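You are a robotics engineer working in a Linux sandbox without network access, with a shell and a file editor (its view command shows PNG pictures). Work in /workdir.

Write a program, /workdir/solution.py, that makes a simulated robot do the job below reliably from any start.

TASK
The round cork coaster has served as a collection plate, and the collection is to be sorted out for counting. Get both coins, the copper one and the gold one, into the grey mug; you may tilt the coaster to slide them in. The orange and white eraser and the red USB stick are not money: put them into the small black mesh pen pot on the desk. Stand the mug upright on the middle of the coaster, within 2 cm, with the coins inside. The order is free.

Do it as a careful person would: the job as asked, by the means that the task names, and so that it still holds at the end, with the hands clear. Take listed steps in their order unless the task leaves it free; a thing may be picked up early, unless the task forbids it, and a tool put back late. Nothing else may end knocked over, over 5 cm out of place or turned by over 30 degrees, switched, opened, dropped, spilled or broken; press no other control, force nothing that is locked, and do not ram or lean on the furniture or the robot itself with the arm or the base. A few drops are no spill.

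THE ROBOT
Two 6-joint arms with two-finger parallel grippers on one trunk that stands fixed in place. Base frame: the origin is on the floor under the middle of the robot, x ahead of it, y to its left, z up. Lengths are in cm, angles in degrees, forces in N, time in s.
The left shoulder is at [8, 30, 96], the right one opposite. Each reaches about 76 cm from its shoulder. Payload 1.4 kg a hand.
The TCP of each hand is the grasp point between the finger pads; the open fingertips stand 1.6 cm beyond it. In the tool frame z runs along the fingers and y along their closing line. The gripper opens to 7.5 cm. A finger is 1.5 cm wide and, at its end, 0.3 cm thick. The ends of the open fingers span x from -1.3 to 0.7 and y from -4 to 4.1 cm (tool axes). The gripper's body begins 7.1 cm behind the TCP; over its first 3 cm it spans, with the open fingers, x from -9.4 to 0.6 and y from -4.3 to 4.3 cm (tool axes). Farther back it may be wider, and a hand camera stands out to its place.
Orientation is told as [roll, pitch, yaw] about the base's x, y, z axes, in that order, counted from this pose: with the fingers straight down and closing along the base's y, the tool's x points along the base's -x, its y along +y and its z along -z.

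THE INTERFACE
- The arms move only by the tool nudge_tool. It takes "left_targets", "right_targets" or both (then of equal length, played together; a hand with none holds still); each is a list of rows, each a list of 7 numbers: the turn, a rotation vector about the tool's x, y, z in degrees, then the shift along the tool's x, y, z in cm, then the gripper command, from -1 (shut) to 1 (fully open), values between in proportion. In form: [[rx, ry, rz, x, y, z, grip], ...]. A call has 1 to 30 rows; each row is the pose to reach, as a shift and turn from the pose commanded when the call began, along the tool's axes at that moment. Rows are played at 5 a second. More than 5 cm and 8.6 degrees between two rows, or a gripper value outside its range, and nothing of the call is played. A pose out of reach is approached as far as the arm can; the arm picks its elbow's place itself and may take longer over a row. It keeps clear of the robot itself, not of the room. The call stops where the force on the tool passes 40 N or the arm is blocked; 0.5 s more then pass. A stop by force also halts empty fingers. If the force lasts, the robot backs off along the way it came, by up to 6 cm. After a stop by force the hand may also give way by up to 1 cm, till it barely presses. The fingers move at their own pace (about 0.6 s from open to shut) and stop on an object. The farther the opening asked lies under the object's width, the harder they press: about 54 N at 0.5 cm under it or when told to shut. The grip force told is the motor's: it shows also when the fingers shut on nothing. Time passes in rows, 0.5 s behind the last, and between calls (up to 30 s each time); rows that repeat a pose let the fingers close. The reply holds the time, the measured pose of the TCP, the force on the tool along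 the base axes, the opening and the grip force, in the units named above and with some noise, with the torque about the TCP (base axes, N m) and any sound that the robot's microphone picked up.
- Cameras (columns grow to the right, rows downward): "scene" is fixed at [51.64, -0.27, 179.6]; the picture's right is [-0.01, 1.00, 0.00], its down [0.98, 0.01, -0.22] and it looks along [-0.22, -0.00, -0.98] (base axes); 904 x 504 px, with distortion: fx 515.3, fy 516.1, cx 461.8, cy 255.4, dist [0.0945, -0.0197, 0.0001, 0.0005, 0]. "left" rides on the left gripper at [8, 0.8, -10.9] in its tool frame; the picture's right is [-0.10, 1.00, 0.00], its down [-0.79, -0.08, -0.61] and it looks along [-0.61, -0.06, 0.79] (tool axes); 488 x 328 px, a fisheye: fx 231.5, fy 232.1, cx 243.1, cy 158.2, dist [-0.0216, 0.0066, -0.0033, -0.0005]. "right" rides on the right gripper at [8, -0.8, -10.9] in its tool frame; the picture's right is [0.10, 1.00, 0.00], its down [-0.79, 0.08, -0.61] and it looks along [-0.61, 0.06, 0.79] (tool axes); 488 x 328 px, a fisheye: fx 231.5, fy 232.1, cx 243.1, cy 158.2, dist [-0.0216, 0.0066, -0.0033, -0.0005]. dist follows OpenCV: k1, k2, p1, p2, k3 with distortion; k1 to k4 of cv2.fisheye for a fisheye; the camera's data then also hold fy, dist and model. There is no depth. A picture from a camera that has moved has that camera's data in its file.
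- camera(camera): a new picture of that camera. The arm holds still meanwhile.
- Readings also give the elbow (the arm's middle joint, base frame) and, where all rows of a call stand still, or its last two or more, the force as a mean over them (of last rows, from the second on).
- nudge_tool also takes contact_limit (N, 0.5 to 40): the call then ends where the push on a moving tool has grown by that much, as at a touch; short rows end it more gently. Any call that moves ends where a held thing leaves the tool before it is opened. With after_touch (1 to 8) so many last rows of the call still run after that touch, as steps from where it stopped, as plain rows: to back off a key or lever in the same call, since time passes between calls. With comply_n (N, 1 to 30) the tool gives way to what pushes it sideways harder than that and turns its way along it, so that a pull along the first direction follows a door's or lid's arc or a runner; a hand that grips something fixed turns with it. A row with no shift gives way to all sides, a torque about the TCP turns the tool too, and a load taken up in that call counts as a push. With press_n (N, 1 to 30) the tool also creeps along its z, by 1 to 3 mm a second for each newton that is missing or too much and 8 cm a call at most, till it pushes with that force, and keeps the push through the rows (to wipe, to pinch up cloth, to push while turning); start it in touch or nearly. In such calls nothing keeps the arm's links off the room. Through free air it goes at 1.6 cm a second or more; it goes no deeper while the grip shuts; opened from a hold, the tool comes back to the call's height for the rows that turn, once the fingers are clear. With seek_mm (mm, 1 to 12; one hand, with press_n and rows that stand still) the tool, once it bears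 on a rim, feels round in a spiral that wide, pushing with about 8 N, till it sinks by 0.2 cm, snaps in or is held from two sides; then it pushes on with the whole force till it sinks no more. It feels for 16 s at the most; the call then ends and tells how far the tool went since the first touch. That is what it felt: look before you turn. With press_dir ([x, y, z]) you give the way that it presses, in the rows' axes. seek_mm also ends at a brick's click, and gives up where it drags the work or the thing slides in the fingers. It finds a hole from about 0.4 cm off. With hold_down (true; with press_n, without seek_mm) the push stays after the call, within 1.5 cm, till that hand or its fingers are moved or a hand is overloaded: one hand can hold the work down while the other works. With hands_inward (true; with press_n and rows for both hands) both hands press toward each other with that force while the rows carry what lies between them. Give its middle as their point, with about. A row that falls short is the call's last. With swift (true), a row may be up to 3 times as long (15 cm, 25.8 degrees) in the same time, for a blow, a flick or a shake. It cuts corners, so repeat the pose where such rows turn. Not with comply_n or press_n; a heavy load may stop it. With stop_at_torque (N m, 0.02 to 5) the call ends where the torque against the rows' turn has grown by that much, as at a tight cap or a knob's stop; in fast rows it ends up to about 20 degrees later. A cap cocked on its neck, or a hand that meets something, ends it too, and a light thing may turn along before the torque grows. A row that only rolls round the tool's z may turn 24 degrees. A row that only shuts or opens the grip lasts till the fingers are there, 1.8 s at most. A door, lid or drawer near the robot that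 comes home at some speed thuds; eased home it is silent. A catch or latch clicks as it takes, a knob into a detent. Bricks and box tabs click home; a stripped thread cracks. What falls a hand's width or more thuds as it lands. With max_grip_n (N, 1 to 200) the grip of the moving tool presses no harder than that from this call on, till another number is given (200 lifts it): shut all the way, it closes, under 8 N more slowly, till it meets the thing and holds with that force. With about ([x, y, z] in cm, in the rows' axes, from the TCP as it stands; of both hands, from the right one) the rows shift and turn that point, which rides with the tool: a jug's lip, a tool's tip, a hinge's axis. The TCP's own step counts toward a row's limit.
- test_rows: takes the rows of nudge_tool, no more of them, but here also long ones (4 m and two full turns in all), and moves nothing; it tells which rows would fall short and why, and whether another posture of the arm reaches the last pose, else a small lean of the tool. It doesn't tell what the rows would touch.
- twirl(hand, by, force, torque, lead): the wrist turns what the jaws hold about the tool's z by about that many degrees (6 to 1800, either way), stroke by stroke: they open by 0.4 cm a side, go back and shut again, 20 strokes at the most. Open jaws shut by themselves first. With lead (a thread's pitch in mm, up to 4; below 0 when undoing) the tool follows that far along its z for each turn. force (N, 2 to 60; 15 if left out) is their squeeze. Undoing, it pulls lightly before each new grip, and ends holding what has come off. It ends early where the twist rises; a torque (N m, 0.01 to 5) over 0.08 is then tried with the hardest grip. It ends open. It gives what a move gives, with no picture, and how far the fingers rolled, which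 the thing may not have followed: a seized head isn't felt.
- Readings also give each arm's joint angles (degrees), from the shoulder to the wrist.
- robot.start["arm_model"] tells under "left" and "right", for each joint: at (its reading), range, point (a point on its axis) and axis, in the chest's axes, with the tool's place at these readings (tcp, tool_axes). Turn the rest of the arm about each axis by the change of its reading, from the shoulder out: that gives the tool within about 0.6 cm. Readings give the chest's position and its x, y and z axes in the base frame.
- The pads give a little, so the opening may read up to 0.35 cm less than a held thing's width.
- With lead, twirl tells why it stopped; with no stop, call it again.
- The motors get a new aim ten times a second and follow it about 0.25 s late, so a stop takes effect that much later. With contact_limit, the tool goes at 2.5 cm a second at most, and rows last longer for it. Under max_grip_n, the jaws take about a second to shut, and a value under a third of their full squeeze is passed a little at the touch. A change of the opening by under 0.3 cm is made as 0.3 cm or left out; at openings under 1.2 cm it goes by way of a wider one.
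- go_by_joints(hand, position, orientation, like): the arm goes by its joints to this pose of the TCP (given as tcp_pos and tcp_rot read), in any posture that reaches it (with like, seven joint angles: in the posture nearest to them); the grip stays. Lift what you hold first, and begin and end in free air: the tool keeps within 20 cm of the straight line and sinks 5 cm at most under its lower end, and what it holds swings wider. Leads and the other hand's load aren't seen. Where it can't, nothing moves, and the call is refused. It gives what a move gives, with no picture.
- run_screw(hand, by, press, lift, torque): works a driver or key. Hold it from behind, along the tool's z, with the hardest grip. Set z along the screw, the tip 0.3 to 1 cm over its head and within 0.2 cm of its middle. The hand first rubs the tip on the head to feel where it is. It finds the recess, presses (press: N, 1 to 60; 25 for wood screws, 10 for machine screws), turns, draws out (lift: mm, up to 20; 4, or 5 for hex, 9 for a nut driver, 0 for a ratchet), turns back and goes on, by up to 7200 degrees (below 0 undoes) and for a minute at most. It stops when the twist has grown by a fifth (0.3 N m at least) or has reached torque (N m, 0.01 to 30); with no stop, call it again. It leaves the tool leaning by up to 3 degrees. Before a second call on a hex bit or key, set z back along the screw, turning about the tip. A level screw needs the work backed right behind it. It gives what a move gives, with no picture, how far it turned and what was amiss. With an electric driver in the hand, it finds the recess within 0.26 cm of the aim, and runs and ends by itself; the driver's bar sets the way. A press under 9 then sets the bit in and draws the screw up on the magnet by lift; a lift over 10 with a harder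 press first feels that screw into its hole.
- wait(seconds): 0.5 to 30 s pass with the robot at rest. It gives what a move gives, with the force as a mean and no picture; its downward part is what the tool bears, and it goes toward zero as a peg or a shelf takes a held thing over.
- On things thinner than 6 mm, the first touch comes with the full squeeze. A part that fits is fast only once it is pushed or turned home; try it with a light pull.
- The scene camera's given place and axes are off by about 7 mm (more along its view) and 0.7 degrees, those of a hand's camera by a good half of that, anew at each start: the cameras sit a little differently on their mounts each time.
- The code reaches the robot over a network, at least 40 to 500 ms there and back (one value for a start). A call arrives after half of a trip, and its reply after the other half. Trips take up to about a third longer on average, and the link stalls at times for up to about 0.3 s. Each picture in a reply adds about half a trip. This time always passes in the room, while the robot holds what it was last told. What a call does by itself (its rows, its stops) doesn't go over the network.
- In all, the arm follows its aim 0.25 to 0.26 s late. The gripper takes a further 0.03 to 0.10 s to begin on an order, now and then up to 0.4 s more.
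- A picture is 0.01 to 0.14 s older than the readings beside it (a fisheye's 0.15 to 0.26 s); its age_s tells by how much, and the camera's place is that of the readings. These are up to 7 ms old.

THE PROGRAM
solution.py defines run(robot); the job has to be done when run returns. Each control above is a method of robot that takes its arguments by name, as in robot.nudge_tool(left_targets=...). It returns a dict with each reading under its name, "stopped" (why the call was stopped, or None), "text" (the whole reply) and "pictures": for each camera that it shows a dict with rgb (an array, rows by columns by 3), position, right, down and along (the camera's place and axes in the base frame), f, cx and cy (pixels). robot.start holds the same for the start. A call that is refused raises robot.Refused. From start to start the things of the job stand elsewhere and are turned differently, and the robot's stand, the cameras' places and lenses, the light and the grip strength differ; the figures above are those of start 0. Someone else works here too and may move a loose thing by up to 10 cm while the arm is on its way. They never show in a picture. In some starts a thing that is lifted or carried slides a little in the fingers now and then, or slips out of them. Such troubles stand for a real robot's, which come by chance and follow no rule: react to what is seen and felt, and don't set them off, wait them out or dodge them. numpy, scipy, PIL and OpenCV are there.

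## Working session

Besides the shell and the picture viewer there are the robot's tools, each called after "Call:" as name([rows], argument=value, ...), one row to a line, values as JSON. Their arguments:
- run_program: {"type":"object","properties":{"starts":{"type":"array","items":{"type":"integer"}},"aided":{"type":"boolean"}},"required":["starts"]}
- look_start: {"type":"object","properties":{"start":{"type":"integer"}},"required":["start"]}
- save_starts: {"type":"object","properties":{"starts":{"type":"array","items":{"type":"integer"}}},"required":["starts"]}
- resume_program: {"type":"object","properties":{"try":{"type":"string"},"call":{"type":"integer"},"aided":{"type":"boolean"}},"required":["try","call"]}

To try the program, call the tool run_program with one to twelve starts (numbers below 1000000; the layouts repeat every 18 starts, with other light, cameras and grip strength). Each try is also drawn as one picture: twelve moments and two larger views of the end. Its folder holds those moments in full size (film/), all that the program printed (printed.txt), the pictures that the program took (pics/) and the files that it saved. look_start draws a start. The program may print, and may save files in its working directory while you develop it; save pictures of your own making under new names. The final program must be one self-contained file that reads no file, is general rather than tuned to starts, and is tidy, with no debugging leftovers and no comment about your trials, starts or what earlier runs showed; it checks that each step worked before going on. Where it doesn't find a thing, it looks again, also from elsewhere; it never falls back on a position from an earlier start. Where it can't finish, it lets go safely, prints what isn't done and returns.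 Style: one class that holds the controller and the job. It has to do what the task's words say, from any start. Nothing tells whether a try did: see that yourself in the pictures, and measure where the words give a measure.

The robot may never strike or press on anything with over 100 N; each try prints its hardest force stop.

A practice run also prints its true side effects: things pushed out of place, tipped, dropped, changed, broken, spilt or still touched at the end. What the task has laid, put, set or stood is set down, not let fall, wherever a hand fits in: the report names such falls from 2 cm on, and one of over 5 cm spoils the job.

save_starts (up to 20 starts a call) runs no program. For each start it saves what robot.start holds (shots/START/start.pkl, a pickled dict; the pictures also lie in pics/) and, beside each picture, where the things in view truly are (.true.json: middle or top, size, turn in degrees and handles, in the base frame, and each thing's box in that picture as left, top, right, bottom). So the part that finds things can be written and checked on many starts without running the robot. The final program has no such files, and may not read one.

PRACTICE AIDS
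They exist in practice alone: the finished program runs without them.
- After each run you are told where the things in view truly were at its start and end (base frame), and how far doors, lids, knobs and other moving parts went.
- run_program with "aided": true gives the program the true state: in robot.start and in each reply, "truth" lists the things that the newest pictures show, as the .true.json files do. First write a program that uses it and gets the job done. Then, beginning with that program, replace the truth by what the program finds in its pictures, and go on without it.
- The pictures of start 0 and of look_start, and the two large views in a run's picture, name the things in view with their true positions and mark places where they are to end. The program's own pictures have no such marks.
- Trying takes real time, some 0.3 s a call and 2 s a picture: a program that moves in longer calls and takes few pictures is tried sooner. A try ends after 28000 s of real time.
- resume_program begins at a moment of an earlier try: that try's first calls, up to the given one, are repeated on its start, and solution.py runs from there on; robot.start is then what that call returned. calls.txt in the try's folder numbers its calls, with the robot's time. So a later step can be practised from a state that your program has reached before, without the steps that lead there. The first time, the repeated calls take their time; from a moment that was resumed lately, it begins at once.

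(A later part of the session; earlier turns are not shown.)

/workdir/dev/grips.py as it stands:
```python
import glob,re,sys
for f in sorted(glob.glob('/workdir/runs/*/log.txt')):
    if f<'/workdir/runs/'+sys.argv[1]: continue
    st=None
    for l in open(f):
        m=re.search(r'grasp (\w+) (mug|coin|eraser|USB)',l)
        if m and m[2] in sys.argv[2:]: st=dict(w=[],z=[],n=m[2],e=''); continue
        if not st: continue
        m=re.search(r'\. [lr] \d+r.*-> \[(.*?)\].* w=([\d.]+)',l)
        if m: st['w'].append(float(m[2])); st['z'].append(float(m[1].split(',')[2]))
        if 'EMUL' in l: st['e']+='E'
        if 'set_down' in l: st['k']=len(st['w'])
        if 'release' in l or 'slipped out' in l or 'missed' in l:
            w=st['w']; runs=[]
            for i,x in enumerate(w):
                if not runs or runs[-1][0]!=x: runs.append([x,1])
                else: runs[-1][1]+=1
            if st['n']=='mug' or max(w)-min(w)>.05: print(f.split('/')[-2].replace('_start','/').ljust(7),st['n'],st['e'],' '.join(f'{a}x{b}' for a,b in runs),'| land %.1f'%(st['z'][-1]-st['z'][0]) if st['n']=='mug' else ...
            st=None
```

```bash
cd /workdir && sed -n 420,910p src/d_job.py
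```

```text
                self.yaws[name] = 10.0 * scores.argmax()
        return place

    def spot_coins(self, view, centre, reach):
        """Notes the coins that a hand's view shows round a place."""
        view = posed(view["unposed"], *self.pose(view["camera"]))
        on_coaster = self.floor_under(centre) > DESK
        score, points = coin_scores(view, centre, reach, self.places["coaster"] if on_coaster else None)
        score[np.linalg.norm((points - centre)[..., :2], axis=-1) > reach] = 0
        return peaks(score, points, 0.28, 1.6 * COIN_RADIUS)

    def stray_coins(self, view):
        """Coin-like spots on the desk that weren't there at first and haven't been looked at closely."""
        if view["camera"] == "scene":
            score, points = coin_scores(self.news(view), WORK_MIDDLE, WORK_REACH)
        else:
            score, points = coin_scores(view, self.pose(view["camera"])[0], NEAR)
        for place in self.no_coins + [self.places[name] for name in ("mug", "pen pot", "coaster") if name in self.places]:
            score[np.linalg.norm((points - place)[..., :2], axis=-1) < 4] = 0
        return peaks(score, points, 0.6, 2 * COIN_RADIUS)

    def views_round(self, place=None):
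        """Views of the desk: with the arms parked, then with each arm elsewhere, the one nearer to a place first."""
        self.park_both()
        yield self.view("scene")
        for hand in HANDS if place is not None and place[1] > 0 else HANDS[::-1]:
            inward = 1 if hand == "right" else -1
            base = self.arms[hand]["points"][0]
            for way, reach in ((50, 32), (25, 46), (0, 26), (-30, 34))[:4 if hand == "right" else 2]:
                position = at_height(base + reach * unit(inward * way), TRAVEL_HEIGHT + 2)
                self.travel(hand, position, tool_axes(inward * way, reach - 26), within=1.0)
                yield self.view("scene")
                yield self.view(hand)
            self.park(hand)

    def survey(self, *needed):
        """Finds the needed things anew, and the tall things too if the first view shows them. Gives that view."""
        missing, first = set(needed), None
        for view in self.views_round(self.places.get(needed[0])):
            for name in THINGS:
                if name in missing or (first is None and name not in BARS):
                    if self.spot(view, name) or (name in missing & set(self.places) and self.spot(view, name, None)):
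                        missing.discard(name)
            first = first or view
            self.first_view = self.first_view or view
            if not missing:
                if view is not first:
                    self.park_both()
                return first
        raise LookupError(f"the {' and the '.join(sorted(missing))} can't be seen")

    def notice_moves(self, names):
        """Notes the new places of things that the scene camera shows to have been moved. Gives their names."""
        view, moved = self.view("scene"), []
        for name in THINGS:
            if name in names and name in self.places:
                place, yaw = self.places[name], self.yaws.get(name)
                if self.spot(view, name) and apart(place, self.places[name]) > 3:
                    moved.append(name)
                else:
                    self.places[name], self.yaws[name] = place, yaw
        return moved

    def look_again(self, hand, name):
        """Finds a thing from the hand; failing that, the scene camera has to show it moved. Minds the tall things."""
        view = self.view(hand)
        seen = self.spot(view, name)
        tall = {"pen pot"} if self.holds("mug") else {"pen pot", "mug"}
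        moved = self.notice_moves(tall - {name} if seen else tall | {name})
        if not seen and name not in moved:
            raise RuntimeError(f"the {hand} hand doesn't see the {name}")
        return view

    def level(self, hand):
        """Learns where a hand's camera sits, from the open fingers, and how the hand stands off, from a round thing."""
        if hand in self.levelled:
            return
        self.set_fingers(hand, FULL_OPEN)
        self.view(hand)
        unclear = {"mug": 0, "pen pot": 1, "coaster": 9 if self.floor_under(self.places["mug"]) > DESK else 0}
        name = min(unclear.keys() & self.places.keys(),
                   key=lambda name: self.plan_look(hand, self.places[name])["cost"] + unclear[name])
        expected = self.places[name]
        self.look_at(hand, name)
        seen = self.places[name]
        if apart(seen, expected) > 3:  # the scene camera tells how much of that is the hand's own offset
            self.survey(name)
            if apart(seen, self.places[name]) < 6:
                self.shift[hand] += (self.places[name] - seen) * [1, 1, 0]
        self.levelled.add(hand)
        for other in set(HANDS) - self.levelled:
            self.shift[other][:2] = self.shift[hand][:2]

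    # -------------------------------------------------------------- approaching and taking

    def workable(self, plan, job):
        if np.isinf(plan["cost"]):
            raise RuntimeError(f"the {plan['hand']} arm has no way to {job}")
        self.last_tool = plan["tool"]
        return plan

    def home_in(self, hand, make_plan, look, job, above=None):
        """Goes above the planned pose and looks, until the look leaves the plan standing. It notes the view there.

        It stays at the travel height unless told how far above the pose to go.
        """
        view = None
        for _ in range(6):
            plan = self.workable(make_plan(), job)
            position, tool = plan["position"], plan["tool"]
            position, tool = self.column(hand, position, tool)[-1] if above is None else (position + above * UP, tool)
            now, now_tool = self.pose(hand)
            if view and apart(now, position) < 2.2 and angle_between(tool, now_tool) < 18:
                return dict(plan, view=view)
            self.opening[hand] = plan.get("opening", self.opening[hand])
            self.travel(hand, position, tool, within=0.4 if above else 0.9)
            view = look()
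        raise RuntimeError(f"the {hand} hand finds no steady way to {job}")

    def look_at(self, hand, name, height=TRAVEL_HEIGHT):
        """Finds a thing from a hand above it, and gives the view."""
        return self.home_in(hand, lambda: self.plan_look(hand, self.places[name], height),
                            lambda: self.look_again(hand, name), f"look at the {name}", above=0)["view"]

    def straddle(self, hand, name, plan, look, slack):
        """Sets the open fingertips down on both sides of a thing, and corrects them by what the camera then shows.

        The slack is how far they may stand off along the fingers' faces and along their closing line.
        """
        position, tool = plan["position"], plan["tool"]
        self.opening[hand] = plan["opening"]
        for attempt in range(4):
            self.move(hand, position + 1.6 * UP, tool, within=0.2)
            above = self.pose(hand)[0]
            self.touch_down(hand)
            drift, too_high = self.pose(hand)[0] - above, self.pose(hand)[0][2] - position[2]
            if too_high > 1.3:
                raise RuntimeError(f"the fingertips came down on something {too_high:.1f} cm high")
            self.shift[hand][2] -= too_high
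            look()
            now, now_tool = self.pose(hand)
            miss = (self.places[name] - now - now_tool @ plan["aim"]) * [1, 1, 0]
            across = abs(miss @ tool[:, 1])
            along = np.linalg.norm(miss - (miss @ tool[:, 1]) * tool[:, 1])
            DEBUG.append(('high', round(float(too_high), 2), (miss @ tool).round(2)[:2].tolist()))
            if along < slack[0] + 0.05 * attempt and across < slack[1]:
                return
            position = at_height(now + miss - 0.7 * drift, position[2])
            self.rise(hand, 1.6)
        raise RuntimeError(f"the fingertips don't come to stand beside the {name}")

    def drop_into(self, hand, name, gap):
        """Lets the held thing go inside the mug or the pen pot. After a setback it reaches in another way."""
        for attempt in range(3):
            try:
                self.reach_into(hand, name, gap)
                break
            except RuntimeError as trouble:
                if not self.held or attempt == 2:
                    raise
                self.note_setback(trouble)
        self.release(hand, gap)
        self.rise(hand, 4)

    def reach_into(self, hand, name, gap):
        """Brings the held thing over the mug or the pen pot and lowers it as far as it fits."""
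        def make_plan():
            return self.plan_drop(hand, name, self.held["shape"], self.held["width"] + gap)

        def look():
            view = self.look_again(hand, name)
            if self.held["name"] in BARS:
                self.check_load(view)
            return view

        plan = self.home_in(hand, make_plan, look, f"reach into the {name}")
        position, tool = plan["position"], plan["tool"]
        self.move(hand, at_height(position, max(position[2] + 1, self.places[name][2] + 3.2)), tool, within=0.2)
        self.lower(hand, position, tool, within=0.7)

    # -------------------------------------------------------------- the job

    def move_coin(self):
        """Takes one coin to the mug. True once both were let go inside it and none shows on the desk."""
        view = self.survey("coaster", "mug")
        if self.coins_in_mug < 2:
            found = self.coin_on_coaster() or self.coin_on_desk(self.views_round(), WORK_REACH)
            if not found:
                raise LookupError("a coin is missing: it shows neither on the coaster nor on the desk")
        else:
            found = self.coin_on_desk([view], 20)
            if not found:
                return True
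        self.pinch(*found)
        self.drop_into(found[0], "mug", 0.7)
        self.coins_in_mug += 1
        self.coaster_is_clear |= self.coins_in_mug >= 2
        return False

    def coin_hand(self, place):
        """Chooses and readies the hand for a coin near a place."""
        def cost(hand):
            return (self.plan_look(hand, place)["cost"] / 4 + min(self.plan_pinch(hand, place)["cost"], 9)
                    + self.plan_drop(hand, "mug", COIN_IN_HAND, 3.0)["cost"])

        self.coins = []
        hand = self.best_hand(cost, "take a coin to the mug")
        self.level(hand)
        self.opening[hand] = COIN_OPENING
        return hand

    def coin_on_coaster(self):
        """A hand and the coin on the coaster that is easiest to take, or None."""
        if self.mug_placings:
            return None
        hand = self.coin_hand(self.places["coaster"])
        for _ in range(3):
            self.coins = self.look_for_coins(hand, TRAVEL_HEIGHT) or self.look_for_coins(hand, DESK + 8)
            self.coaster_is_clear = not self.coins
            if self.coaster_is_clear:
                return None
            costs = [self.plan_pinch(hand, coin)["cost"] for coin in self.coins]
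            if min(costs) < 2.5 or not self.coaster_is_cramped(hand):
                break
            self.pull_coaster(hand)
        return hand, self.coins[int(np.argmin(costs))]

    def look_for_coins(self, hand, height):
        """The coins that the coaster shows to a hand at that height, if the hand can get there."""
        if height < TRAVEL_HEIGHT and np.isinf(self.plan_look(hand, self.places["coaster"], height)["cost"]):
            return []
        view = self.look_at(hand, "coaster", height)
        return self.spot_coins(view, self.places["coaster"], COASTER_RADIUS - 0.5)[:2 - self.coins_in_mug]

    def coin_on_desk(self, views, reach):
        """A hand and a coin that the views show on the desk within reach of the mug, or None."""
        for view in views:
            for place in self.stray_coins(view):
                if apart(place, self.places["mug"]) > reach or all(self.plan_pinch(h, place)["cost"] > 9 for h in HANDS):
                    continue
                self.park_both()
                hand = self.coin_hand(place)
                plan = self.workable(self.plan_look(hand, place), "look at the stray coin")
                self.travel(hand, plan["position"], plan["tool"], within=1.0)
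                self.coins = self.spot_coins(self.view(hand), place, 3.5)
                if self.coins:
                    return hand, self.coins[0]
                self.no_coins.append(place)
                self.park(hand)
        return None

    def coaster_is_cramped(self, hand):
        return self.places["coaster"][0] - self.shift[hand][0] < PLATE_FRONT + 8

    def pull_coaster(self, hand):
        """Draws the coaster a little way out from under the robot's plate with the fingertips."""
        coaster, pull = self.places["coaster"], np.array([3.0, 0, 0])
        ways, yaws, leans = choices(np.arange(-60, 61, 15), np.arange(-90, 91, 15), [0, -15, -30])
        spots, tools = coaster + 3 * unit(ways), tool_axes(yaws, leans)
        positions = spots - tools @ [0, 0, TIP]
        costs = (ways / 60) ** 2 - leans / 40
        costs += sum(self.pose_costs(hand, positions + shift, tools, 1.5) for shift in (0, pull, 6 * UP))
        for coin in self.coins:
            costs += 5 * (np.linalg.norm(spots - coin, axis=1) < COIN_RADIUS + 1.5)
        plan = self.workable(self.best_of(hand, costs, tools, position=positions), "pull the coaster clear")
        self.opening[hand] = 1.5
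        self.travel(hand, plan["position"] + 1.6 * UP, plan["tool"])
        self.touch_down(hand)
        self.press_down(hand, rows=12, slide=pull)
        self.rise(hand, 3)
        self.survey("coaster")

    def pinch(self, hand, coin):
        def look():
            view = self.view(hand)
            if self.floor_under(coin) > DESK and self.pose(hand)[0][2] > DESK + 4:
                self.spot(view, "coaster", 6)
            found = self.spot_coins(view, self.places["coin"], 1.9)
            if not found:
                raise RuntimeError("the coin isn't where it was")
            self.places["coin"] = found[0]
            return view

        self.places["coin"] = coin
        plan = self.home_in(hand, lambda: self.plan_pinch(hand, self.places["coin"]), look, "pinch the coin", above=3)
        self.straddle(hand, "coin", plan, look, slack=(0.3, 0.45))
        self.grasp(hand, "coin", (1.8, 2.7), 200, cylinder(self.places["coin"], COIN_RADIUS, 0), pressing=True)
        self.rise(hand, 3)

    def place_mug(self):
        """Stands the mug on the coaster. True once the scene camera shows it on the middle."""
        def goal(swing=0):
            return self.places["coaster"] + MUG_HEIGHT * UP - MUG_OUTLINE_SHIFT / 3 * unit(self.yaws["mug"] + swing)

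        if not self.coaster_is_clear:
            raise LookupError("the coaster isn't known to be clear of coins")
        self.survey("mug", "coaster")
        if self.mug_is_centred():
            return True
        if all(np.isinf(self.plan_mug_move(h, goal())["cost"]) and self.coaster_is_cramped(h) for h in HANDS):
            hand = self.nearest_hand("coaster")
            self.level(hand)
            self.pull_coaster(hand)
        hand = self.best_hand(lambda h: self.plan_mug_move(h, goal())["cost"], "carry the mug to the coaster")
        self.level(hand)
        self.opening[hand] = RIM_OPENING
        plan = self.home_in(hand, lambda: self.plan_mug_move(hand, goal()), lambda: self.look_again(hand, "mug"),
                            "carry the mug to the coaster")
        self.move(hand, plan["position"] + (RIM_GRIP_DEPTH + 1) * UP, plan["tool"], within=0.2)
        self.lower(hand, plan["position"], plan["tool"])
        rim, swing = self.places["mug"], turn(plan["swing"] * UP)
        self.grasp(hand, "mug", (0.1, 1.5), 200, cylinder(rim, MUG_RADIUS + 0.2, MUG_HEIGHT))
        position, tool = self.pose(hand)
        offset, tool = swing @ (position - rim), swing @ tool
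        self.take_up(hand)
        for _ in range(4):
            before = goal(plan["swing"])
            self.carry(hand, before + offset + (MUG_LIFT - COASTER_THICK) * UP, tool)
            if self.floor_under(rim) == DESK:
                self.aim_at_coaster(hand)
            if apart(before, goal(plan["swing"])) < 2:
                break
        self.move(hand, goal(plan["swing"]) + offset + 1.2 * UP, tool, within=0.2)
        self.places["mug"], self.yaws["mug"] = goal(plan["swing"]), self.yaws["mug"] + plan["swing"]
        self.set_down(hand, RIM_OPENING - 0.6)
        self.mug_placings += 1
        return False

    def aim_at_coaster(self, hand):
        """Looks for the coaster past the held mug. That view and the one of the mug count alike for the hand's shift."""
        shift = self.shift[hand].copy()
        if not self.spot(self.view(hand), "coaster"):
            self.notice_moves({"coaster"})
        self.shift[hand][:2] = (self.shift[hand][:2] + shift[:2]) / 2

    def mug_is_centred(self):
        """Whether the mug's foot is on the coaster's middle. At first its outline with the handle has to be, too."""
        mug, coaster = self.places["mug"], self.places["coaster"]
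        outline = mug + MUG_OUTLINE_SHIFT * unit(self.yaws["mug"])
        return apart(mug, coaster) < 1.4 and (apart(outline, coaster) < 1.9 or self.mug_placings > 2)

    def take_up(self, hand):
        """Lifts the mug in small steps, as its weight bends the soft wrist and would drag it sideways."""
        position, tool = self.pose(hand)
        for _ in range(14):
            lift = self.pose(hand)[0][2] - position[2]
            if lift > MUG_LIFT - 0.6:
                return
            self.play(hand, [(position + min(lift + 0.8, MUG_LIFT) * UP, tool)])
        raise RuntimeError("the mug doesn't come off the desk")

    def carry(self, hand, position, tool):
        """Carries the mug low over the desk, in short steps, so that a mug that has slid down isn't dragged."""
        way = in_rows(self.pose(hand), [(position, tool)], 3.0)
        if np.isinf(self.pose_costs(hand, *map(np.array, zip(*way)), 1.0, "carried mug", self.held["shape"])).any():
            raise RuntimeError("the mug can't be carried straight there")
        for pose in way:
            self.play(hand, [pose], 1.2)
            if self.pose(hand)[0][2] > pose[0][2] + 1.3:
                raise RuntimeError("the hand has lost the mug's weight")
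        self.move(hand, position, tool, within=0.5, pace=1.2)

    def set_down(self, hand, gap):
        self.held["landing"] = True
        self.touch_down(hand)
        self.release(hand, gap)
        self.rise(hand, 4)

    def stow(self, name):
        """Puts the eraser or the USB stick into the pen pot. True once it is seen in there."""
        view = self.survey("pen pot")
        seen = self.spot(view, name, None) or self.spot(view, name)
        if not seen or apart(self.places[name], self.places["pen pot"]) < POT_RADIUS:
            if name in self.taken and (seen or self.in_pot(view, name)):
                return True
            self.survey(name)
        bar = BARS[name]
        load = box([-bar["length"] / 2, bar["length"] / 2], [-bar["width"] / 2, bar["width"] / 2], [TIP - 0.5])
        hand = self.best_hand(lambda h: self.plan_bar_grip(h, name)["cost"] + self.plan_drop(h, "pen pot", load, 3)["cost"],
                              f"take the {name} to the pen pot")
        self.level(hand)
        self.take_bar(hand, name)
        self.drop_into(hand, "pen pot", 0.9)
        return False

    def bar_shape(self, name, middle, yaw):
        bar = BARS[name]
        corners = box([-0.5, 0, 0.5], [-0.5, 0.5], [-0.5, 0.5]) * [bar["length"], bar["width"], bar["height"]]
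        return middle + corners @ turn(yaw * UP).T

    def take_bar(self, hand, name):
        def look():
            if plan["lean"] < 30:  # with more lean the camera is too low to judge distances
                self.spot(self.view(hand), name, 4)

        self.look_at(hand, name)
        plan = self.home_in(hand, lambda: self.plan_bar_grip(hand, name), lambda: self.look_again(hand, name),
                            f"take the {name}", above=3)
        by_ends = plan["width"] == BARS[name]["length"]
        self.straddle(hand, name, plan, look, (0.45, 0.7) if by_ends else (1.0, 1.1))
        self.opening[hand] = min(plan["width"] + 0.9, FULL_OPEN)
        self.press_down(hand, rows=6)
        position, tool = self.pose(hand)
        middle = self.places[name] - tool[:, 1] * ((self.places[name] - position) @ tool[:, 1])
        self.grasp(hand, name, (BARS[name]["height"] - 0.4, plan["width"] + 0.8), 25,
                   self.bar_shape(name, middle, self.yaws[name]))
        self.rise(hand, 3)

    def check_load(self, view):
        """Notes where the held bar now sits in the fingers, by viewing it as if the hand were where it took it."""
        name, (position, tool) = self.held["name"], self.held["pose"]
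        found = find_bar(dict(posed(view["unposed"], position, tool), clear=view["past load"]), name, position, 3)
        if found and apart(found[0], position + tool @ self.held["shape"].mean(0)) < 2:
            self.held["shape"] = (self.bar_shape(name, *found) - position) @ tool

    def in_pot(self, view, name):
        """Whether a thing's colour shows inside the pen pot, if need be from a hand above it."""
        def shows(view):
            pot = self.places["pen pot"]
            rgb, seen, points = plan_view(view, pot, POT_RADIUS, DESK + 1, 0.15)
            seen &= np.linalg.norm((points - pot)[..., :2], axis=-1) < POT_RADIUS - 0.2
            area = ((colour_of(blurred(rgb, 1.5), name) > 16) & seen).sum() * 0.15 ** 2
            DEBUG.append(('area', round(area, 1)))
            return area > 1.5

        if shows(view):
            return True
        hand = self.nearest_hand("pen pot")
        return shows(posed(self.look_at(hand, "pen pot")["unposed"], *self.pose(hand)))

    def put_back(self):
        """Sets a held mug down on the spot, and any other held thing where it was taken from."""
        if not self.held:
            return
        hand, (position, tool) = self.held["hand"], self.held["pose"]
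        try:
            if not self.holds("mug"):
                self.travel(hand, position + 1.5 * UP, tool)
        finally:
            if self.held:
                self.set_down(hand, 3 if self.holds("mug") else 1.5)

    def note_setback(self, trouble):
        print(f"Setback: {trouble}.")
        if self.last_tool is not None:
            self.failed_tools.append(self.last_tool)
        self.last_tool = None

    def persist(self, step, tries=7):
        """Repeats a step till it tells that its part of the job is done."""
        self.failed_tools = []
        for _ in range(tries):
            try:
                self.put_back()
                if step():
                    return True
            except (RuntimeError, ValueError) as trouble:
                self.note_setback(trouble)
            except LookupError as trouble:
                self.note_setback(trouble)
                break
        return False

    def prepare(self):
        """Finds everything, and levels the hand that will reach for the pen pot while the mug stands near it."""
        self.survey("mug", "coaster", "pen pot")
        self.level(self.nearest_hand("pen pot"))
        return True

    def park_both(self):
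        for hand in HANDS:
            self.park(hand)
        return True

    def run(self):
        """Does the parts of the job. A second round takes up what is left and checks the mug once more."""
        parts = {"getting both coins into the mug": self.move_coin,
                 "standing the mug on the middle of the coaster": self.place_mug,
                 "putting the eraser into the pen pot": lambda: self.stow("eraser"),
                 "putting the USB stick into the pen pot": lambda: self.stow("USB stick")}
        self.persist(self.prepare, 2)
        undone = [part for part, step in parts.items() if not self.persist(step)]
        undone = [part for part, step in parts.items()
                  if (part in undone or step == self.place_mug) and not self.persist(step)]
        if not self.persist(self.park_both, 3):
            undone.append("taking the hands back to their places")
        print("Not done: " + "; ".join(undone) + "." if undone else "The job is done.")


def run(robot):
    Sorter(robot).run()
```

```bash
cd /workdir && cat src/b_vision.py; cat dev/tail.py dev/slip.py dev/ed.py build.sh
```

```text
# ------------------------------------------------------------------ pictures

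def project(view, points):
    """Pixels at which the view shows the points."""
    x, y, z = np.moveaxis((points - view["position"]) @ view["axes"], -1, 0)
    k = view["dist"]
    if view["model"] == "fisheye":
        radius = np.hypot(x, y) + 1e-9
        angle = np.arctan2(radius, z)
        scale = angle * np.polyval([k[3], k[2], k[1], k[0], 1], angle ** 2) / radius
        u, v = x * scale, y * scale
    else:
        x, y = x / np.maximum(z, 1), y / np.maximum(z, 1)
        square = np.minimum(x * x + y * y, 2.0)
        scale = np.polyval([k[4], k[1], k[0], 1], square)
        u = x * scale + 2 * k[2] * x * y + k[3] * (square + 2 * x * x)
        v = y * scale + 2 * k[3] * x * y + k[2] * (square + 2 * y * y)
    return np.stack([view["cx"] + view["f"] * u, view["cy"] + view["fy"] * v], -1)


def sample(image, pixels):
    pixels = np.asarray(pixels, np.float32)
    return cv2.remap(image, pixels[..., 0], pixels[..., 1], cv2.INTER_LINEAR)


def blurred(image, sigma):
    return cv2.GaussianBlur(image, (0, 0), sigma)


def balanced(rgb):
    """The picture without its colour cast: the desk and the robot, its least warm parts, become grey."""
    rgb = rgb.astype(np.float32)
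    patches = cv2.blur(rgb, (5, 5))[::4, ::4].reshape(-1, 3)
    patches = patches[(patches.min(1) > 12) & (patches.max(1) < 200)]
    if len(patches) < 100:
        return rgb
    warmth = patches[:, 0] / patches[:, 2]
    low, high = np.percentile(warmth, [10, 40])
    grey = patches[(warmth >= low) & (warmth <= high)].mean(0)
    return rgb * (grey.mean() / grey)


def corrected(view, error):
    """The view tilted about its pivot by error[0] and error[1], and raised by error[2]."""
    tilt = turn([error[0], error[1], 0])
    position = view["pivot"] + tilt @ (view["position"] - view["pivot"]) + error[2] * UP
    return dict(view, position=position, axes=tilt @ view["axes"])


def posed(view, position, tool):
    """A hand's view, given in tool axes, for the hand at a pose."""
    return dict(view, position=position + tool @ view["position"], axes=tool @ view["axes"], pivot=position)


def plan_view(view, centre, reach, height, step):
    """A level square as seen from straight above: its picture, where it is visible, its points."""
    ticks = np.arange(-reach, reach + step / 2, step)
    points = np.stack(np.meshgrid(centre[0] + ticks, centre[1] + ticks, [height], indexing="ij"), -1)[:, :, 0]
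    pixels = project(view, points)
    sight = view["position"] - points
    usable = (sight[..., 2] > 0.22 * np.linalg.norm(sight, axis=-1)) & (points[..., 0] > PLATE_FRONT - 6)
    usable &= np.linalg.norm(points[..., None, :2] - SHOULDERS, axis=-1).min(-1) < ARM_REACH
    return sample(view["rgb"], pixels), (sample(view["clear"], pixels) > 0.99) & usable, points


def corkiness(rgb):
    return np.log(np.maximum(rgb[..., 0] - 0.7 * rgb[..., 2], 0) + 15)


def whiteness(rgb):
    return np.log(rgb.min(-1) + 15)


def brightness(rgb):
    return np.log(rgb.mean(-1) + 15)


def log_colours(rgb):
    return np.log(rgb + 15)


def saturation(rgb):
    return 1 - (rgb.min(-1) + 8) / (rgb.max(-1) + 8)


def slopes(image, sigma):
    """Gradients along the first and the second axis, each with a channel axis."""
    return [np.atleast_3d(g) for g in np.gradient(blurred(image, sigma), axis=(0, 1))]


def edge_directions(image, sigma, faint):
    """The direction of edges and lines of either polarity, as doubled angles."""
    a, b = slopes(image, sigma)
    energy = (a * a + b * b + faint ** 2).sum(-1)
    return (a * a - b * b).sum(-1) / energy, (2 * a * b).sum(-1) / energy


def ring_score(image, seen, radius, width, faint, falling):
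    """For each pixel, how well a circle round it follows edges (if falling: edges that are darker outside)."""
    size = int(radius + 3 * width)
    a, b = np.mgrid[-size:size + 1, -size:size + 1]
    ring = np.exp(-0.5 * ((np.hypot(a, b) - radius) / width) ** 2)
    ring /= ring.sum()
    angle = np.arctan2(b, a)
    if falling:
        a, b = (g[..., 0] for g in slopes(image, 1.0))
        fields = [-g / np.sqrt(a * a + b * b + faint ** 2) for g in (a, b)]
    else:
        fields, angle = edge_directions(image, 0.8, faint), 2 * angle
    seen = cv2.erode(seen.astype(np.float32), np.ones((3, 3)))

    def summed(field, kernel):
        return cv2.filter2D(field * seen, -1, kernel.astype(np.float32), borderType=cv2.BORDER_CONSTANT)

    total = summed(fields[0], ring * np.cos(angle)) + summed(fields[1], ring * np.sin(angle))
    return total / np.maximum(summed(np.ones_like(seen), ring), 0.55)


def disc_mean(values, seen, radius):
    disc = cv2.getStructuringElement(cv2.MORPH_ELLIPSE, (2 * int(radius) + 1,) * 2).astype(np.float32)
    seen = seen.astype(np.float32)
    return cv2.filter2D(values * seen, -1, disc) / np.maximum(cv2.filter2D(seen, -1, disc), 1)


def find_edges(image, clear, pixels, normals, reach, falling):
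    """The strongest edge near each pixel along its normal, and whether it can be trusted."""
    offsets = np.arange(-reach - 1, reach + 1.01, 0.25)
    lines = pixels[:, None] + offsets[:, None] * normals[:, None]
    sideways = normals[:, None, ::-1] * [1, -1]
    values = sum(np.atleast_3d(sample(image, lines + k * sideways)) for k in (-1, 0, 1)) / 3
    fall = values[:, :-8] - values[:, 8:]
    strength = fall[..., 0] if falling else np.sqrt((fall ** 2).mean(-1))
    best = strength.argmax(1)
    good = (sample(clear, lines).min(1) > 0.99) & (strength.max(1) > 0.05)
    good &= (best > 0) & (best < strength.shape[1] - 1)
    return pixels + offsets[4:-4][best, None] * normals, good


def image_normals(view, points, tangents):
    """Pixels of points on an outline and its normals there; they point outward on a circle seen from above."""
    pixels = project(view, points)
    along = project(view, points + 0.05 * tangents) - pixels
    return pixels, along[:, ::-1] * [-1, 1] / np.linalg.norm(along, axis=1)[:, None]


def fit_circles(view, image, state, circles, falling, reaches):
    """Fits level circles (radius, height) round one centre to the picture's edges.

    The state is that centre and the error of the view. Gives the middle of the first circle,
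    the error and the share of the outline that lies on edges.
    """
    angles = np.arange(0, 360, 4)
    shape = np.vstack([radius * unit(angles) + height * UP for radius, height in circles])
    tangents = np.tile(unit(angles + 90), (len(circles), 1))
    image, doubt, misfit = blurred(image, 0.7), np.array(view["doubt"])[[0, 0, 1]], np.zeros(0)
    for reach in reaches:
        pixels, normals = image_normals(corrected(view, state[2:]), shape + at_height(state, 0), tangents)
        edges, good = find_edges(image, view["clear"], pixels, normals, reach, falling)
        if good.sum() < 12:
            break

        def residuals(s):
            off = project(corrected(view, s[2:]), shape[good] + at_height(s, 0)) - edges[good]
            return (off * normals[good]).sum(1)

        soft = max(0.5, reach / 5)
        for _ in range(3):
            weights = 0.4 / np.hypot(1, residuals(state) / soft)
            state = least_squares(lambda s: np.r_[weights * residuals(s), s[2:] / doubt], state, max_nfev=4).x
        misfit = residuals(state)
    return at_height(state, circles[0][1]), state[2:], float((np.abs(misfit) < 1.0).sum() / len(shape))


def round_thing_scores(view, name, centre, reach, floor):
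    """How much each place looks like the coaster, the mug or the pen pot, and those places."""
    step = 0.2

    def ring(feature, radius, height, width, faint, falling):
        rgb, seen, points = plan_view(view, centre, reach + 5, height, step)
        score = ring_score(feature(rgb), seen, radius / step, width / step, faint, falling)
        return score, rgb, seen, points

    if name == "coaster":
        score, rgb, seen, points = ring(corkiness, COASTER_RADIUS, DESK + COASTER_THICK, 0.2, 0.06, True)
        cork = disc_mean(saturation(rgb), seen, COASTER_RADIUS / step)
        return score * np.clip(cork / 0.12, 0, 1), points
    if name == "mug":
        outer, _, _, points = ring(whiteness, MUG_RADIUS, floor + MUG_HEIGHT, 0.15, 0.045, True)
        if view["model"] != "fisheye":
            return outer, points
        inner = ring(whiteness, MUG_RADIUS - MUG_WALL - 0.05, floor + MUG_HEIGHT, 0.15, 0.045, True)[0]
        return 0.7 * (outer - inner), points  # from near by, the rim shows as a bright line
    rim, rgb, seen, points = ring(brightness, POT_RADIUS - 0.15, DESK + POT_HEIGHT, 0.18, 0.015, False)
    foot = ring(brightness, POT_RADIUS - 0.2, DESK + 0.3, 0.22, 0.015, False)[0]
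    pale = disc_mean(brightness(rgb), seen, POT_RADIUS / step) - cv2.blur(brightness(rgb), (90, 90))
    score = (rim + foot + 2 * np.minimum(rim, foot)) / 4 * np.clip((0.25 - pale) / 0.2, 0, 1)
    if view["model"] == "fisheye":  # a leaning hand may see the rim alone
        score = np.maximum(score, 0.5 * rim * (np.linalg.norm((points - centre)[..., :2], axis=-1) < 2.5))
    return score, points


def find_round_thing(view, name, centre, reach, floor=DESK):
    """The middle of the top of the coaster, the mug or the pen pot and the view's error, or None."""
    tilt, lift = view["doubt"]
    across = unit(heading(at_height(centre, 0) - view["position"]) + 90)[:2]
    tilts = (0, -tilt, tilt) if tilt > 2 else (0,)
    lifts = (0, -lift, lift) if lift else (0,)
    best = 0, centre, None
    for error in (np.r_[a * across, b] for a in tilts for b in lifts):
        score, points = round_thing_scores(corrected(view, error), name, centre, reach, floor)
        peak = np.unravel_index(score.argmax(), score.shape)
        if score[peak] > best[0]:
            best = score[peak], points[peak], error
    score, place, guess = best
    DEBUG.append((name, round(float(score), 2)))
    in_place, moved, anywhere = LEAST_SCORES[name]
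    if score < (anywhere if reach > NEAR else moved if apart(place, centre) > 3 else in_place - 0.08 * (lift > 0)):
        return None
    if not lift:
        return place, guess
    feature, circles = {
        "coaster": (corkiness, [(COASTER_RADIUS, DESK + COASTER_THICK)]),
        "mug": (whiteness, [(MUG_RADIUS, floor + MUG_HEIGHT - 0.15)]),
        "pen pot": (brightness, [(POT_RADIUS - 0.15, DESK + POT_HEIGHT), (POT_RADIUS - 0.2, DESK + 0.3)])}[name]
    reaches = (4, 3) if name == "pen pot" else (7, 5, 3, 2)
    place, error, share = fit_circles(view, feature(view["rgb"]), np.r_[place[:2], guess], circles,
                                      name != "pen pot", reaches)
    DEBUG.append(('share', round(share, 2), error.round(1).tolist()))
    return (place, error) if share > (0.35 if name == "mug" else 0.2) else None


def find_bar(view, name, centre, reach):
    """The middle of the eraser or the USB stick and the heading of its pale end, or None."""
    bar, step = BARS[name], 0.08 if view["model"] == "fisheye" else 0.14
    rgb, seen, points = plan_view(view, centre, reach + 4, DESK + bar["height"], step)
    colour = colour_of(blurred(rgb, 1.0), name) * seen
    fringe = cv2.dilate((~seen).astype(np.uint8), np.ones((5, 5))) > 0
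    best = 1.5 if view["model"] == "fisheye" and reach <= NEAR else 1.0, None
    for level in (14, 30, 60, 100):
        seeds = cv2.morphologyEx((colour > level).astype(np.uint8), cv2.MORPH_CLOSE, np.ones((5, 5)))
        _, labels, stats, _ = cv2.connectedComponentsWithStats(seeds)
        area = stats[:, cv2.CC_STAT_AREA] * step ** 2
        for label in np.flatnonzero((area > 4) & (area < 30)):
            blob = labels == label
            strength = np.percentile(colour[blob], 75)
            if strength < max(22, 1.3 * level):
                continue
            blob &= colour > 0.45 * strength
            doubt, pose = match_bar(view, bar, points[blob], step)
            doubt += 0.3 * (apart(pose[0], centre) > 3 and (blob & fringe).any())  # it may be part of something else
            DEBUG.append((round(float(doubt), 2), pose[0][:2].round(1).tolist())); DEBUG.sort(key=lambda d: str(d[0]))
            if doubt < best[0]:
                best = doubt, pose
    return best[1]


def colour_of(rgb, name):
    """How strongly each pixel has the colour of the eraser's sleeve or of the USB stick's body."""
    hue = wrapped(cv2.cvtColor(rgb / 255, cv2.COLOR_RGB2HSV)[..., 0])
    low, high = BARS[name]["hue"]
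    return np.ptp(rgb, axis=-1) * ((hue > low) & (hue < high))


def match_bar(view, bar, points, step):
    """Fits a bar's coloured part to a blob. Gives a doubt (under 1 for a match), the bar's middle and heading."""
    sight = points.mean(0) - view["position"]
    ways, yaws = unit(np.arange(0, 360, 7.5)), np.arange(0.0, 180, 1.0)
    extent = (points @ ways.T).max(0) + step / 2
    centre = 2 * extent @ ways / len(ways)
    fits = []
    for width, height, unlikely in ((bar["width"], bar["height"], 0), (bar["height"], bar["width"], 0.3)):
        smears = np.tile(sight * [1, 1, 0] / -sight[2] * height, (len(yaws), 1))
        if bar["sleeve"]:  # its colour runs down the sides, but not down the ends
            smears *= np.clip(np.abs((smears * unit(yaws + 90)).sum(1, keepdims=True)) / 0.7, 0, 1)
        model = (bar["coloured"] * np.abs(unit(yaws) @ ways.T) + width * np.abs(unit(yaws + 90) @ ways.T)
                 + np.abs(smears @ ways.T)) / 2
        misfit = extent - ways @ centre - model
        best = misfit.std(1).argmin()
        doubt = np.hypot(misfit[best].std() / 0.25, misfit[best].mean() / 0.5) + unlikely
        top = at_height(centre, points[0, 2]) + smears[best] / 2 + sight / sight[2] * (height - bar["height"])
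        fits.append((doubt, top, yaws[best]))
    doubt, top, yaw = min(fits, key=lambda fit: fit[0])

    def whiteness_at(way):
        spots = [top + (bar["length"] / 2 + a) * unit(way) + b * unit(way + 90) - 0.2 * UP
                 for a in (-0.2, 0.2) for b in (-0.3, 0.3)]
        return whiteness(sample(view["rgb"], project(view, np.array([spots])))).mean()

    ends = [whiteness_at(yaw + flip) for flip in (0, 180)]
    yaw += 180 * np.argmax(ends)
    doubt += 0.4 * max(0.0, 1 - abs(ends[0] - ends[1]) / 0.3)
    middle = at_height(top, DESK + bar["height"] / 2) + (bar["length"] - bar["coloured"]) / 2 * unit(yaw)
    return doubt, (middle, yaw)


def coin_scores(view, centre, reach, coaster=None):
    """How much each place on the desk, or on the coaster if given, looks like a coin, and those places."""
    step = 0.07 if view["model"] == "fisheye" else 0.15
    floor = DESK if coaster is None else coaster[2]
    rgb, seen, points = plan_view(view, centre, reach + 2, floor + COIN_THICK / 2, step)
    if coaster is not None:
        seen &= np.linalg.norm(points - coaster, axis=-1) < COASTER_RADIUS - 0.35
    colours = log_colours(rgb)
    outline = ring_score(colours, seen, COIN_RADIUS / step, 0.09 / step + 0.2, 0.025, False)
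    inner, outer = (np.dstack([disc_mean(colours[..., k], seen, share * COIN_RADIUS / step) for k in range(3)])
                    for share in (0.9, 1.5))
    contrast = 0.6 * np.abs((inner - outer).mean(-1)) + np.ptp(inner - outer, axis=-1)
    return outline * np.clip(contrast / 0.09, 0.3, 1), points


def peaks(score, points, least, spacing):
    """The places of the highest scores, best first and at least spacing apart."""
    score, found = score.copy(), []
    while score.max() > least:
        found.append(points[np.unravel_index(score.argmax(), score.shape)])
        DEBUG.append(('peak', round(float(score.max()), 2), found[-1][:2].round(1).tolist()))
        score[np.linalg.norm(points - found[-1], axis=-1) < spacing] = 0
    return found


def handle_scores(view, rim):
    """For every tenth degree round the mug, how much a handle seems to stand out there."""
    ways = unit(np.arange(0, 360, 10))[:, None, None]
    across = np.cross(UP, ways)
    arc = np.array([[4.7, -1.5], [5.3, -1.4], [5.9, -1.5], [6.5, -1.8], [7.0, -2.4]])[None, :, None]
    points = rim + arc[..., :1] * ways + arc[..., 1:] * UP + np.array([-1.1, 0, 1.1])[:, None] * across
    pixels = project(view, points).reshape(36, -1, 2)
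    values = sample(blurred(whiteness(view["rgb"]), 0.8), pixels).reshape(36, -1, 3)
    clear = sample(view["clear"], pixels).reshape(36, -1, 3).min(-1)
    return (np.clip(values[..., 1] - values[..., ::2].max(-1), -0.1, 0.4) * clear).mean(1)


def mount_shift(view, opening):
    """How far a hand's camera sits from its told place, from the outline of the fingers. All in tool axes."""
    lines = [on_fingers(line, opening).reshape(2, -1, 3)[side] for line in (FINGER_FRONT, FINGER_BACK) for side in (0, 1)]
    points = np.vstack([along_line(line, 3) for line in lines])
    tangents = np.vstack([np.repeat(np.diff(line, axis=0), 3, axis=0) for line in lines])
    image = log_colours(view["rgb"])
    ticks = np.arange(-1.2, 1.21, 0.15)
    shifts = np.stack(np.meshgrid(ticks, ticks, ticks), -1).reshape(-1, 3)
    pixels = project(view, points - shifts[:, None])
    down, right = image_normals(view, points, tangents)[1].T[::-1]
    first, second = (sample(blurred(field, 1.2), pixels) for field in edge_directions(image, 0.9, 0.02))
    score = (first * (down ** 2 - right ** 2) + second * 2 * down * right).mean(1) - 0.02 * (shifts ** 2).sum(1)
    shift = shifts[score.argmax()]
    for reach in (4, 2):
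        pixels, normals = image_normals(view, points - shift, tangents)
        edges, good = find_edges(blurred(image, 0.9), np.ones_like(view["clear"]), pixels, normals, reach, False)
        shift = least_squares(lambda s: np.r_[((project(view, points - s) - edges) * normals).sum(1)[good], s],
                              shift, loss="cauchy", f_scale=0.7).x
    return shift, score.max()


def hide(view, points):
    """Marks the outline of a convex body as blocked in the view."""
    ahead = points[(points - view["position"]) @ view["axes"][:, 2] > 1]
    if len(ahead) > 2:
        cv2.fillConvexPoly(view["clear"], cv2.convexHull(project(view, ahead).astype(np.int32)), 0)


def cylinder(top, radius, height):
    ring = top + radius * unit(np.arange(0, 360, 15))
    return np.vstack([ring, ring - height / 2 * UP, ring - height * UP])


def box(xs, ys, zs):
    return np.stack(np.meshgrid(xs, ys, zs), -1).reshape(-1, 3).astype(float)

DEBUG = []; DEBUG2 = []


# ================= DEV TAIL =================
import time as _time, pickle as _pickle, traceback as _tb, types as _types
_LOG = [None]; _DEPTH = [0]; _QUIET = [0]; _LAST = {}; _SPY = [None]
def _log(*a):
    print(f"[{_SPY[0].n:3d} {_SPY[0].clock:5.0f}]", ' ' * _DEPTH[0], *a, file=_LOG[0], flush=True)
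def _euler(t):
    e = Rotation.from_matrix(t @ np.diag([-1., 1, -1])).as_euler('xyz', degrees=True)
    return f"y{e[2]:.0f}/l{-e[1]:.0f}/r{e[0]:.0f}"
def _s(x):
    if isinstance(x, np.ndarray):
        if x.shape == (3, 3): return _euler(x)
        return str(np.round(x, 1).tolist()).replace(' ', '') if x.size <= 3 else f'<{x.shape}>'
    if isinstance(x, dict):
        if 'rgb' in x: return f"<{x.get('camera')}>"
        return '{' + ' '.join(f"{k}={_s(v)}" for k, v in x.items() if k in ('hand', 'cost', 'position', 'tool', 'swing', 'width')) + '}'
    if isinstance(x, (list, tuple)): return '(' + ','.join(_s(v) for v in x[:5]) + ')'
    if isinstance(x, (float, np.floating)): return f"{x:.2f}"
    if callable(x): return 'f'
    return str(x)
class _Spy:
    def __init__(s, robot):
        s.r, s.start, s.n, s.clock, s.rec = robot, robot.start, 0, 0, []
        s.Refused = robot.Refused
    def __getattr__(s, k):
        def call(**kw):
            r = getattr(s.r, k)(**kw)
            s.n += 1; s.clock = r.get('clock', s.clock) or s.clock
            s.rec.append((k, kw, dict(r, pictures={c: {a: b for a, b in p.items() if a != 'rgb'} for c, p in (r.get('pictures') or {}).items()})))
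            if k == 'nudge_tool':
                h = 'left' if 'left_targets' in kw else 'right'; rows = kw[h + '_targets']
                o = {a: (np.round(b, 1).tolist() if a == 'press_dir' else b) for a, b in kw.items() if 'targets' not in a and a != 'press_dir'}
                _log(f". {h[0]} {len(rows)}r {o or ''} -> {_s(np.array(r[h+'_tcp_pos']))} {_s(np.array(r[h+'_tcp_rot']))} w={r[h+'_opening']} F={_s(np.array(r[h+'_wrist_force']))}",
                     r['stopped'] and 'STOP ' + r['stopped'][:110] or '', r.get('heard') and 'HEARD ' + str(r['heard']) or '')
            return r
        return call
def _trace(name):
    f = getattr(Sorter, name)
    leaf = name in ('spot', 'spot_coins', 'stray_coins', 'notice_moves', 'workable', 'best_hand', 'view')
    def g(self, *a, **k):
        if name == 'level' and a[0] in self.levelled: return
        if name == 'spot' and a[0]['camera'] == 'scene' and _QUIET[0]: return f(self, *a, **k)
        _QUIET[0] += name == 'notice_moves'
        head = name + ' ' + ' '.join([_s(v) for v in a] + [f"{x}={_s(v)}" for x, v in k.items()])
        if not leaf: _log(head)
        _DEPTH[0] += 1
        try:
            r = f(self, *a, **k)
        except (RuntimeError, LookupError, ValueError) as e:
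            if not hasattr(e, 'seen'): e.seen = 1; _log("!!!", repr(e), "" if type(e) in (RuntimeError, LookupError) else _tb.format_exc())
            raise
        finally:
            _DEPTH[0] -= 1; _QUIET[0] -= name == 'notice_moves'
        extra = ''
        if name == 'spot' and r:
            extra = f"{_s(self.places[a[1]])} {_s(self.yaws.get(a[1]) or '')}" + (f" sh{_s(self.shift[a[0]['camera']])}" if a[0]['camera'] in HANDS else '')
        if name == 'level':
            _log('  levelled', _s(self.shift[a[0]]), _s(turn_vector(self.tilt[a[0]])), [(_s(m[0]), _s(m[1])) for m in self.mounts[a[0]]])
        if name == 'spot' and a[0]['camera'] == 'scene' and r and _LAST.get(a[1]) is not None and apart(_LAST[a[1]], self.places[a[1]]) < .5: DEBUG.clear(); return r
        if name == 'spot' and a[0]['camera'] == 'scene' and r: _LAST[a[1]] = self.places[a[1]]
        if leaf or DEBUG:
            _log((head if leaf else '') + ' =>', '' if name == 'workable' else _s(r), extra, str(DEBUG[:1 if name == 'spot' and a[1] in BARS else 3])[:90].replace("'", '') if DEBUG else '')
        DEBUG.clear(); DEBUG2.clear()
        return r
    setattr(Sorter, name, g)
for _n in [n for n, v in vars(Sorter).items() if isinstance(v, _types.FunctionType) and n in (
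        'spot spot_coins stray_coins workable best_hand travel lower press_down grasp release park survey level home_in straddle '
        'drop_into move_coin coin_on_desk notice_moves coin_on_coaster pull_coaster pinch place_mug carry set_down stow take_bar check_load in_pot '
        'put_back take_up mind_slip touch_down reach_into prepare finish count_coins relay push_clear sweep coins_in check_mug check_all').split()]:
    _trace(_n)
def run(robot, logname='log.txt'):
    _LOG[0] = open(logname, 'w'); spy = _SPY[0] = _Spy(robot); t0 = _time.process_time()
    S = _SPY[0].S = Sorter(spy)
    try:
        (globals().get('DEV_MAIN') or Sorter.run)(S)
    except Exception:
        _log(_tb.format_exc()); print(_tb.format_exc()[-700:])
        if logname != 'log.txt': raise
    finally:
        print(f"calls {spy.n}, clock {spy.clock:.0f}, cpu {_time.process_time() - t0:.0f}")
        if logname == 'log.txt':
            _pickle.dump((dict(robot.start, pictures={}), spy.rec), open('rec.pkl', 'wb'))

# emulated slips: name -> list of (height of the hand over the grasp, distance from the grasp) at which the fingers let go once
_SLIPS = {'coin': [(2.5, 0), (8, 6)], 'mug': [(0.5, 8)], 'eraser': [(2.5, 0)], 'USB stick': [(8, 5)]}
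_send = Sorter.send
def _slipping(self, hand, rows, **o):
    if self.held and self.held['hand'] == hand and _SLIPS.get(self.held['name']) and not o:
        h, d = _SLIPS[self.held['name']][0]; p, t = self.pose(hand); p0 = self.held['pose'][0]
        ks = [k for k, r in enumerate(rows) if (p + t @ r[3:])[2] - p0[2] > h and apart(p + t @ r[3:], p0) >= d]
        if ks:
            _SLIPS[self.held['name']].pop(0); k = ks[0]; rows = list(rows) + [rows[-1]] * max(0, k + 4 - len(rows))
            g = lambda i: 2 * (self.held['width'] + 0.6) / FULL_OPEN - 1 if k <= i < k + 2 else -1
            real = self.robot.r.nudge_tool
            class _R:
                def __getattr__(s, a): return getattr(rr, a)
                def nudge_tool(s, **kw):
                    kw[hand + '_targets'] = [r[:6] + [g(i)] for i, r in enumerate(kw[hand + '_targets'])]
                    return rr.nudge_tool(**kw)
            rr = self.robot.r; self.robot.r = _R(); _log('EMULATED SLIP', self.held['name'], k, len(rows))
            try: return _send(self, hand, rows[:30])
            finally: self.robot.r = rr
    return _send(self, hand, rows, **o)
Sorter.send = _slipping
import re
def sub(p,pairs):
    s=open(p).read()
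    for a,b in pairs:
        assert s.count(a)==1,(s.count(a),a)
        s=s.replace(a,b)
    open(p,'w').write(s)
def method(name,text,p='/workdir/src/d_job.py',after=None):
    """replace (or insert after `after`, or delete with '') a method / function"""
    s=open(p).read(); ind='    ' if 'd_job' in p else ''
    m=re.search(rf'^{ind}def {after or name}\(.*?(?=^{ind}def |^{ind}# ---|^def |^DEBUG|\Z)',s,re.S|re.M); assert m,name
    tail=re.search(r'\n*$',m[0])[0]; text=text.strip('\n')+tail if text else ''
    open(p,'w').write(s[:m.end()]+text+s[m.end():] if after else s[:m.start()]+text+s[m.end():])
H,V,A,J=[f'/workdir/src/{f}.py' for f in('a_head','b_vision','c_arm','d_job')]
#!/bin/bash
# usage: build.sh [extra dev files]
cd /workdir; cat src/a_head.py src/b_vision.py src/c_arm.py src/d_job.py dev/tail.py "$@" > solution.py; python3 -m py_compile solution.py && rm -rf __pycache__
```

```bash
cd /workdir && ls runs | tail -12; cat lg; grep -n "grasp .* mug" runs/019_start54/log.txt | head; python3 dev/grips.py 019 mug 2>&1 | tail -30
```

```text
018_start11
018_start14
018_start17
019_start54
019_start55
019_start56
019_start57
019_start58
019_start59
019_start60
019_start61
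019_start62
#!/usr/bin/env python3
"""lg RUN [from to] [-m] : compact log; -m shows moves"""
import sys,re,glob
a=[x for x in sys.argv[1:] if x!='-m']; moves='-m' in sys.argv
d=glob.glob(f'/workdir/runs/{a[0]}*')[0] if not a[0].endswith('.txt') else None
lo,hi=(int(a[1]),int(a[2])) if len(a)>2 else (0,9999)
for l in open(d+'/log.txt' if d else a[0]):
    m=re.match(r'\[ *(\d+) +(\d+)\]( *)(.*)',l)
    if not m: print(l.rstrip()); continue
    n=int(m[1]); t=m[4].rstrip()
    if not lo<=n<=hi: continue
    if t.startswith(('park','put_back','press_down','touch_down','reach_into')) or (not moves and (t.startswith(('travel','workable','level ','home_in','lower','release','survey','best_hand','check_load','coin_on_c','take_bar','prepare')) or (t.startswith('. ') and 'STOP' not in t and 'HEARD' not in t))): continue
    if 'notice_moves' in t and '=> ()' in t and not moves: continue
    t=t.replace(' => True',':').replace(' => False',': NO').replace('spot ','').replace(', ',',').replace('position=','').replace('tool=','').replace('hand=','').replace(' None => True',':').replace(' None => False',': NO').replace("the force on the tool changed by as much as was asked",'touch')
    print(n,t[:170])
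200:[105   163]   grasp right mug (0.10,1.50) 200 <(72, 3)>
402:[214   373]   grasp left mug (0.10,1.50) 200 <(72, 3)>
019/54  mug  0.58x6 0.49x1 0.47x4 0.38x8 | land 1.5
019/54  mug  0.65x10 | land 0.6
019/55  mug  0.58x17 | land 0.9
019/56  mug  0.59x4 0.81x1 0.56x2 | land 0.4
019/56  mug  0.53x15 | land 0.3
019/57  mug  0.58x12 0.54x2 | land 0.7
019/58  mug  0.56x14 | land 0.5
019/58  mug  0.6x9 | land 0.0
019/58  mug  0.6x9 | land 0.0
019/59  mug  0.53x16 | land 0.5
019/60  mug  0.59x22 | land 0.5
019/61  mug  0.59x13 | land 0.8
019/62  mug  0.56x13 | land 0.8
```

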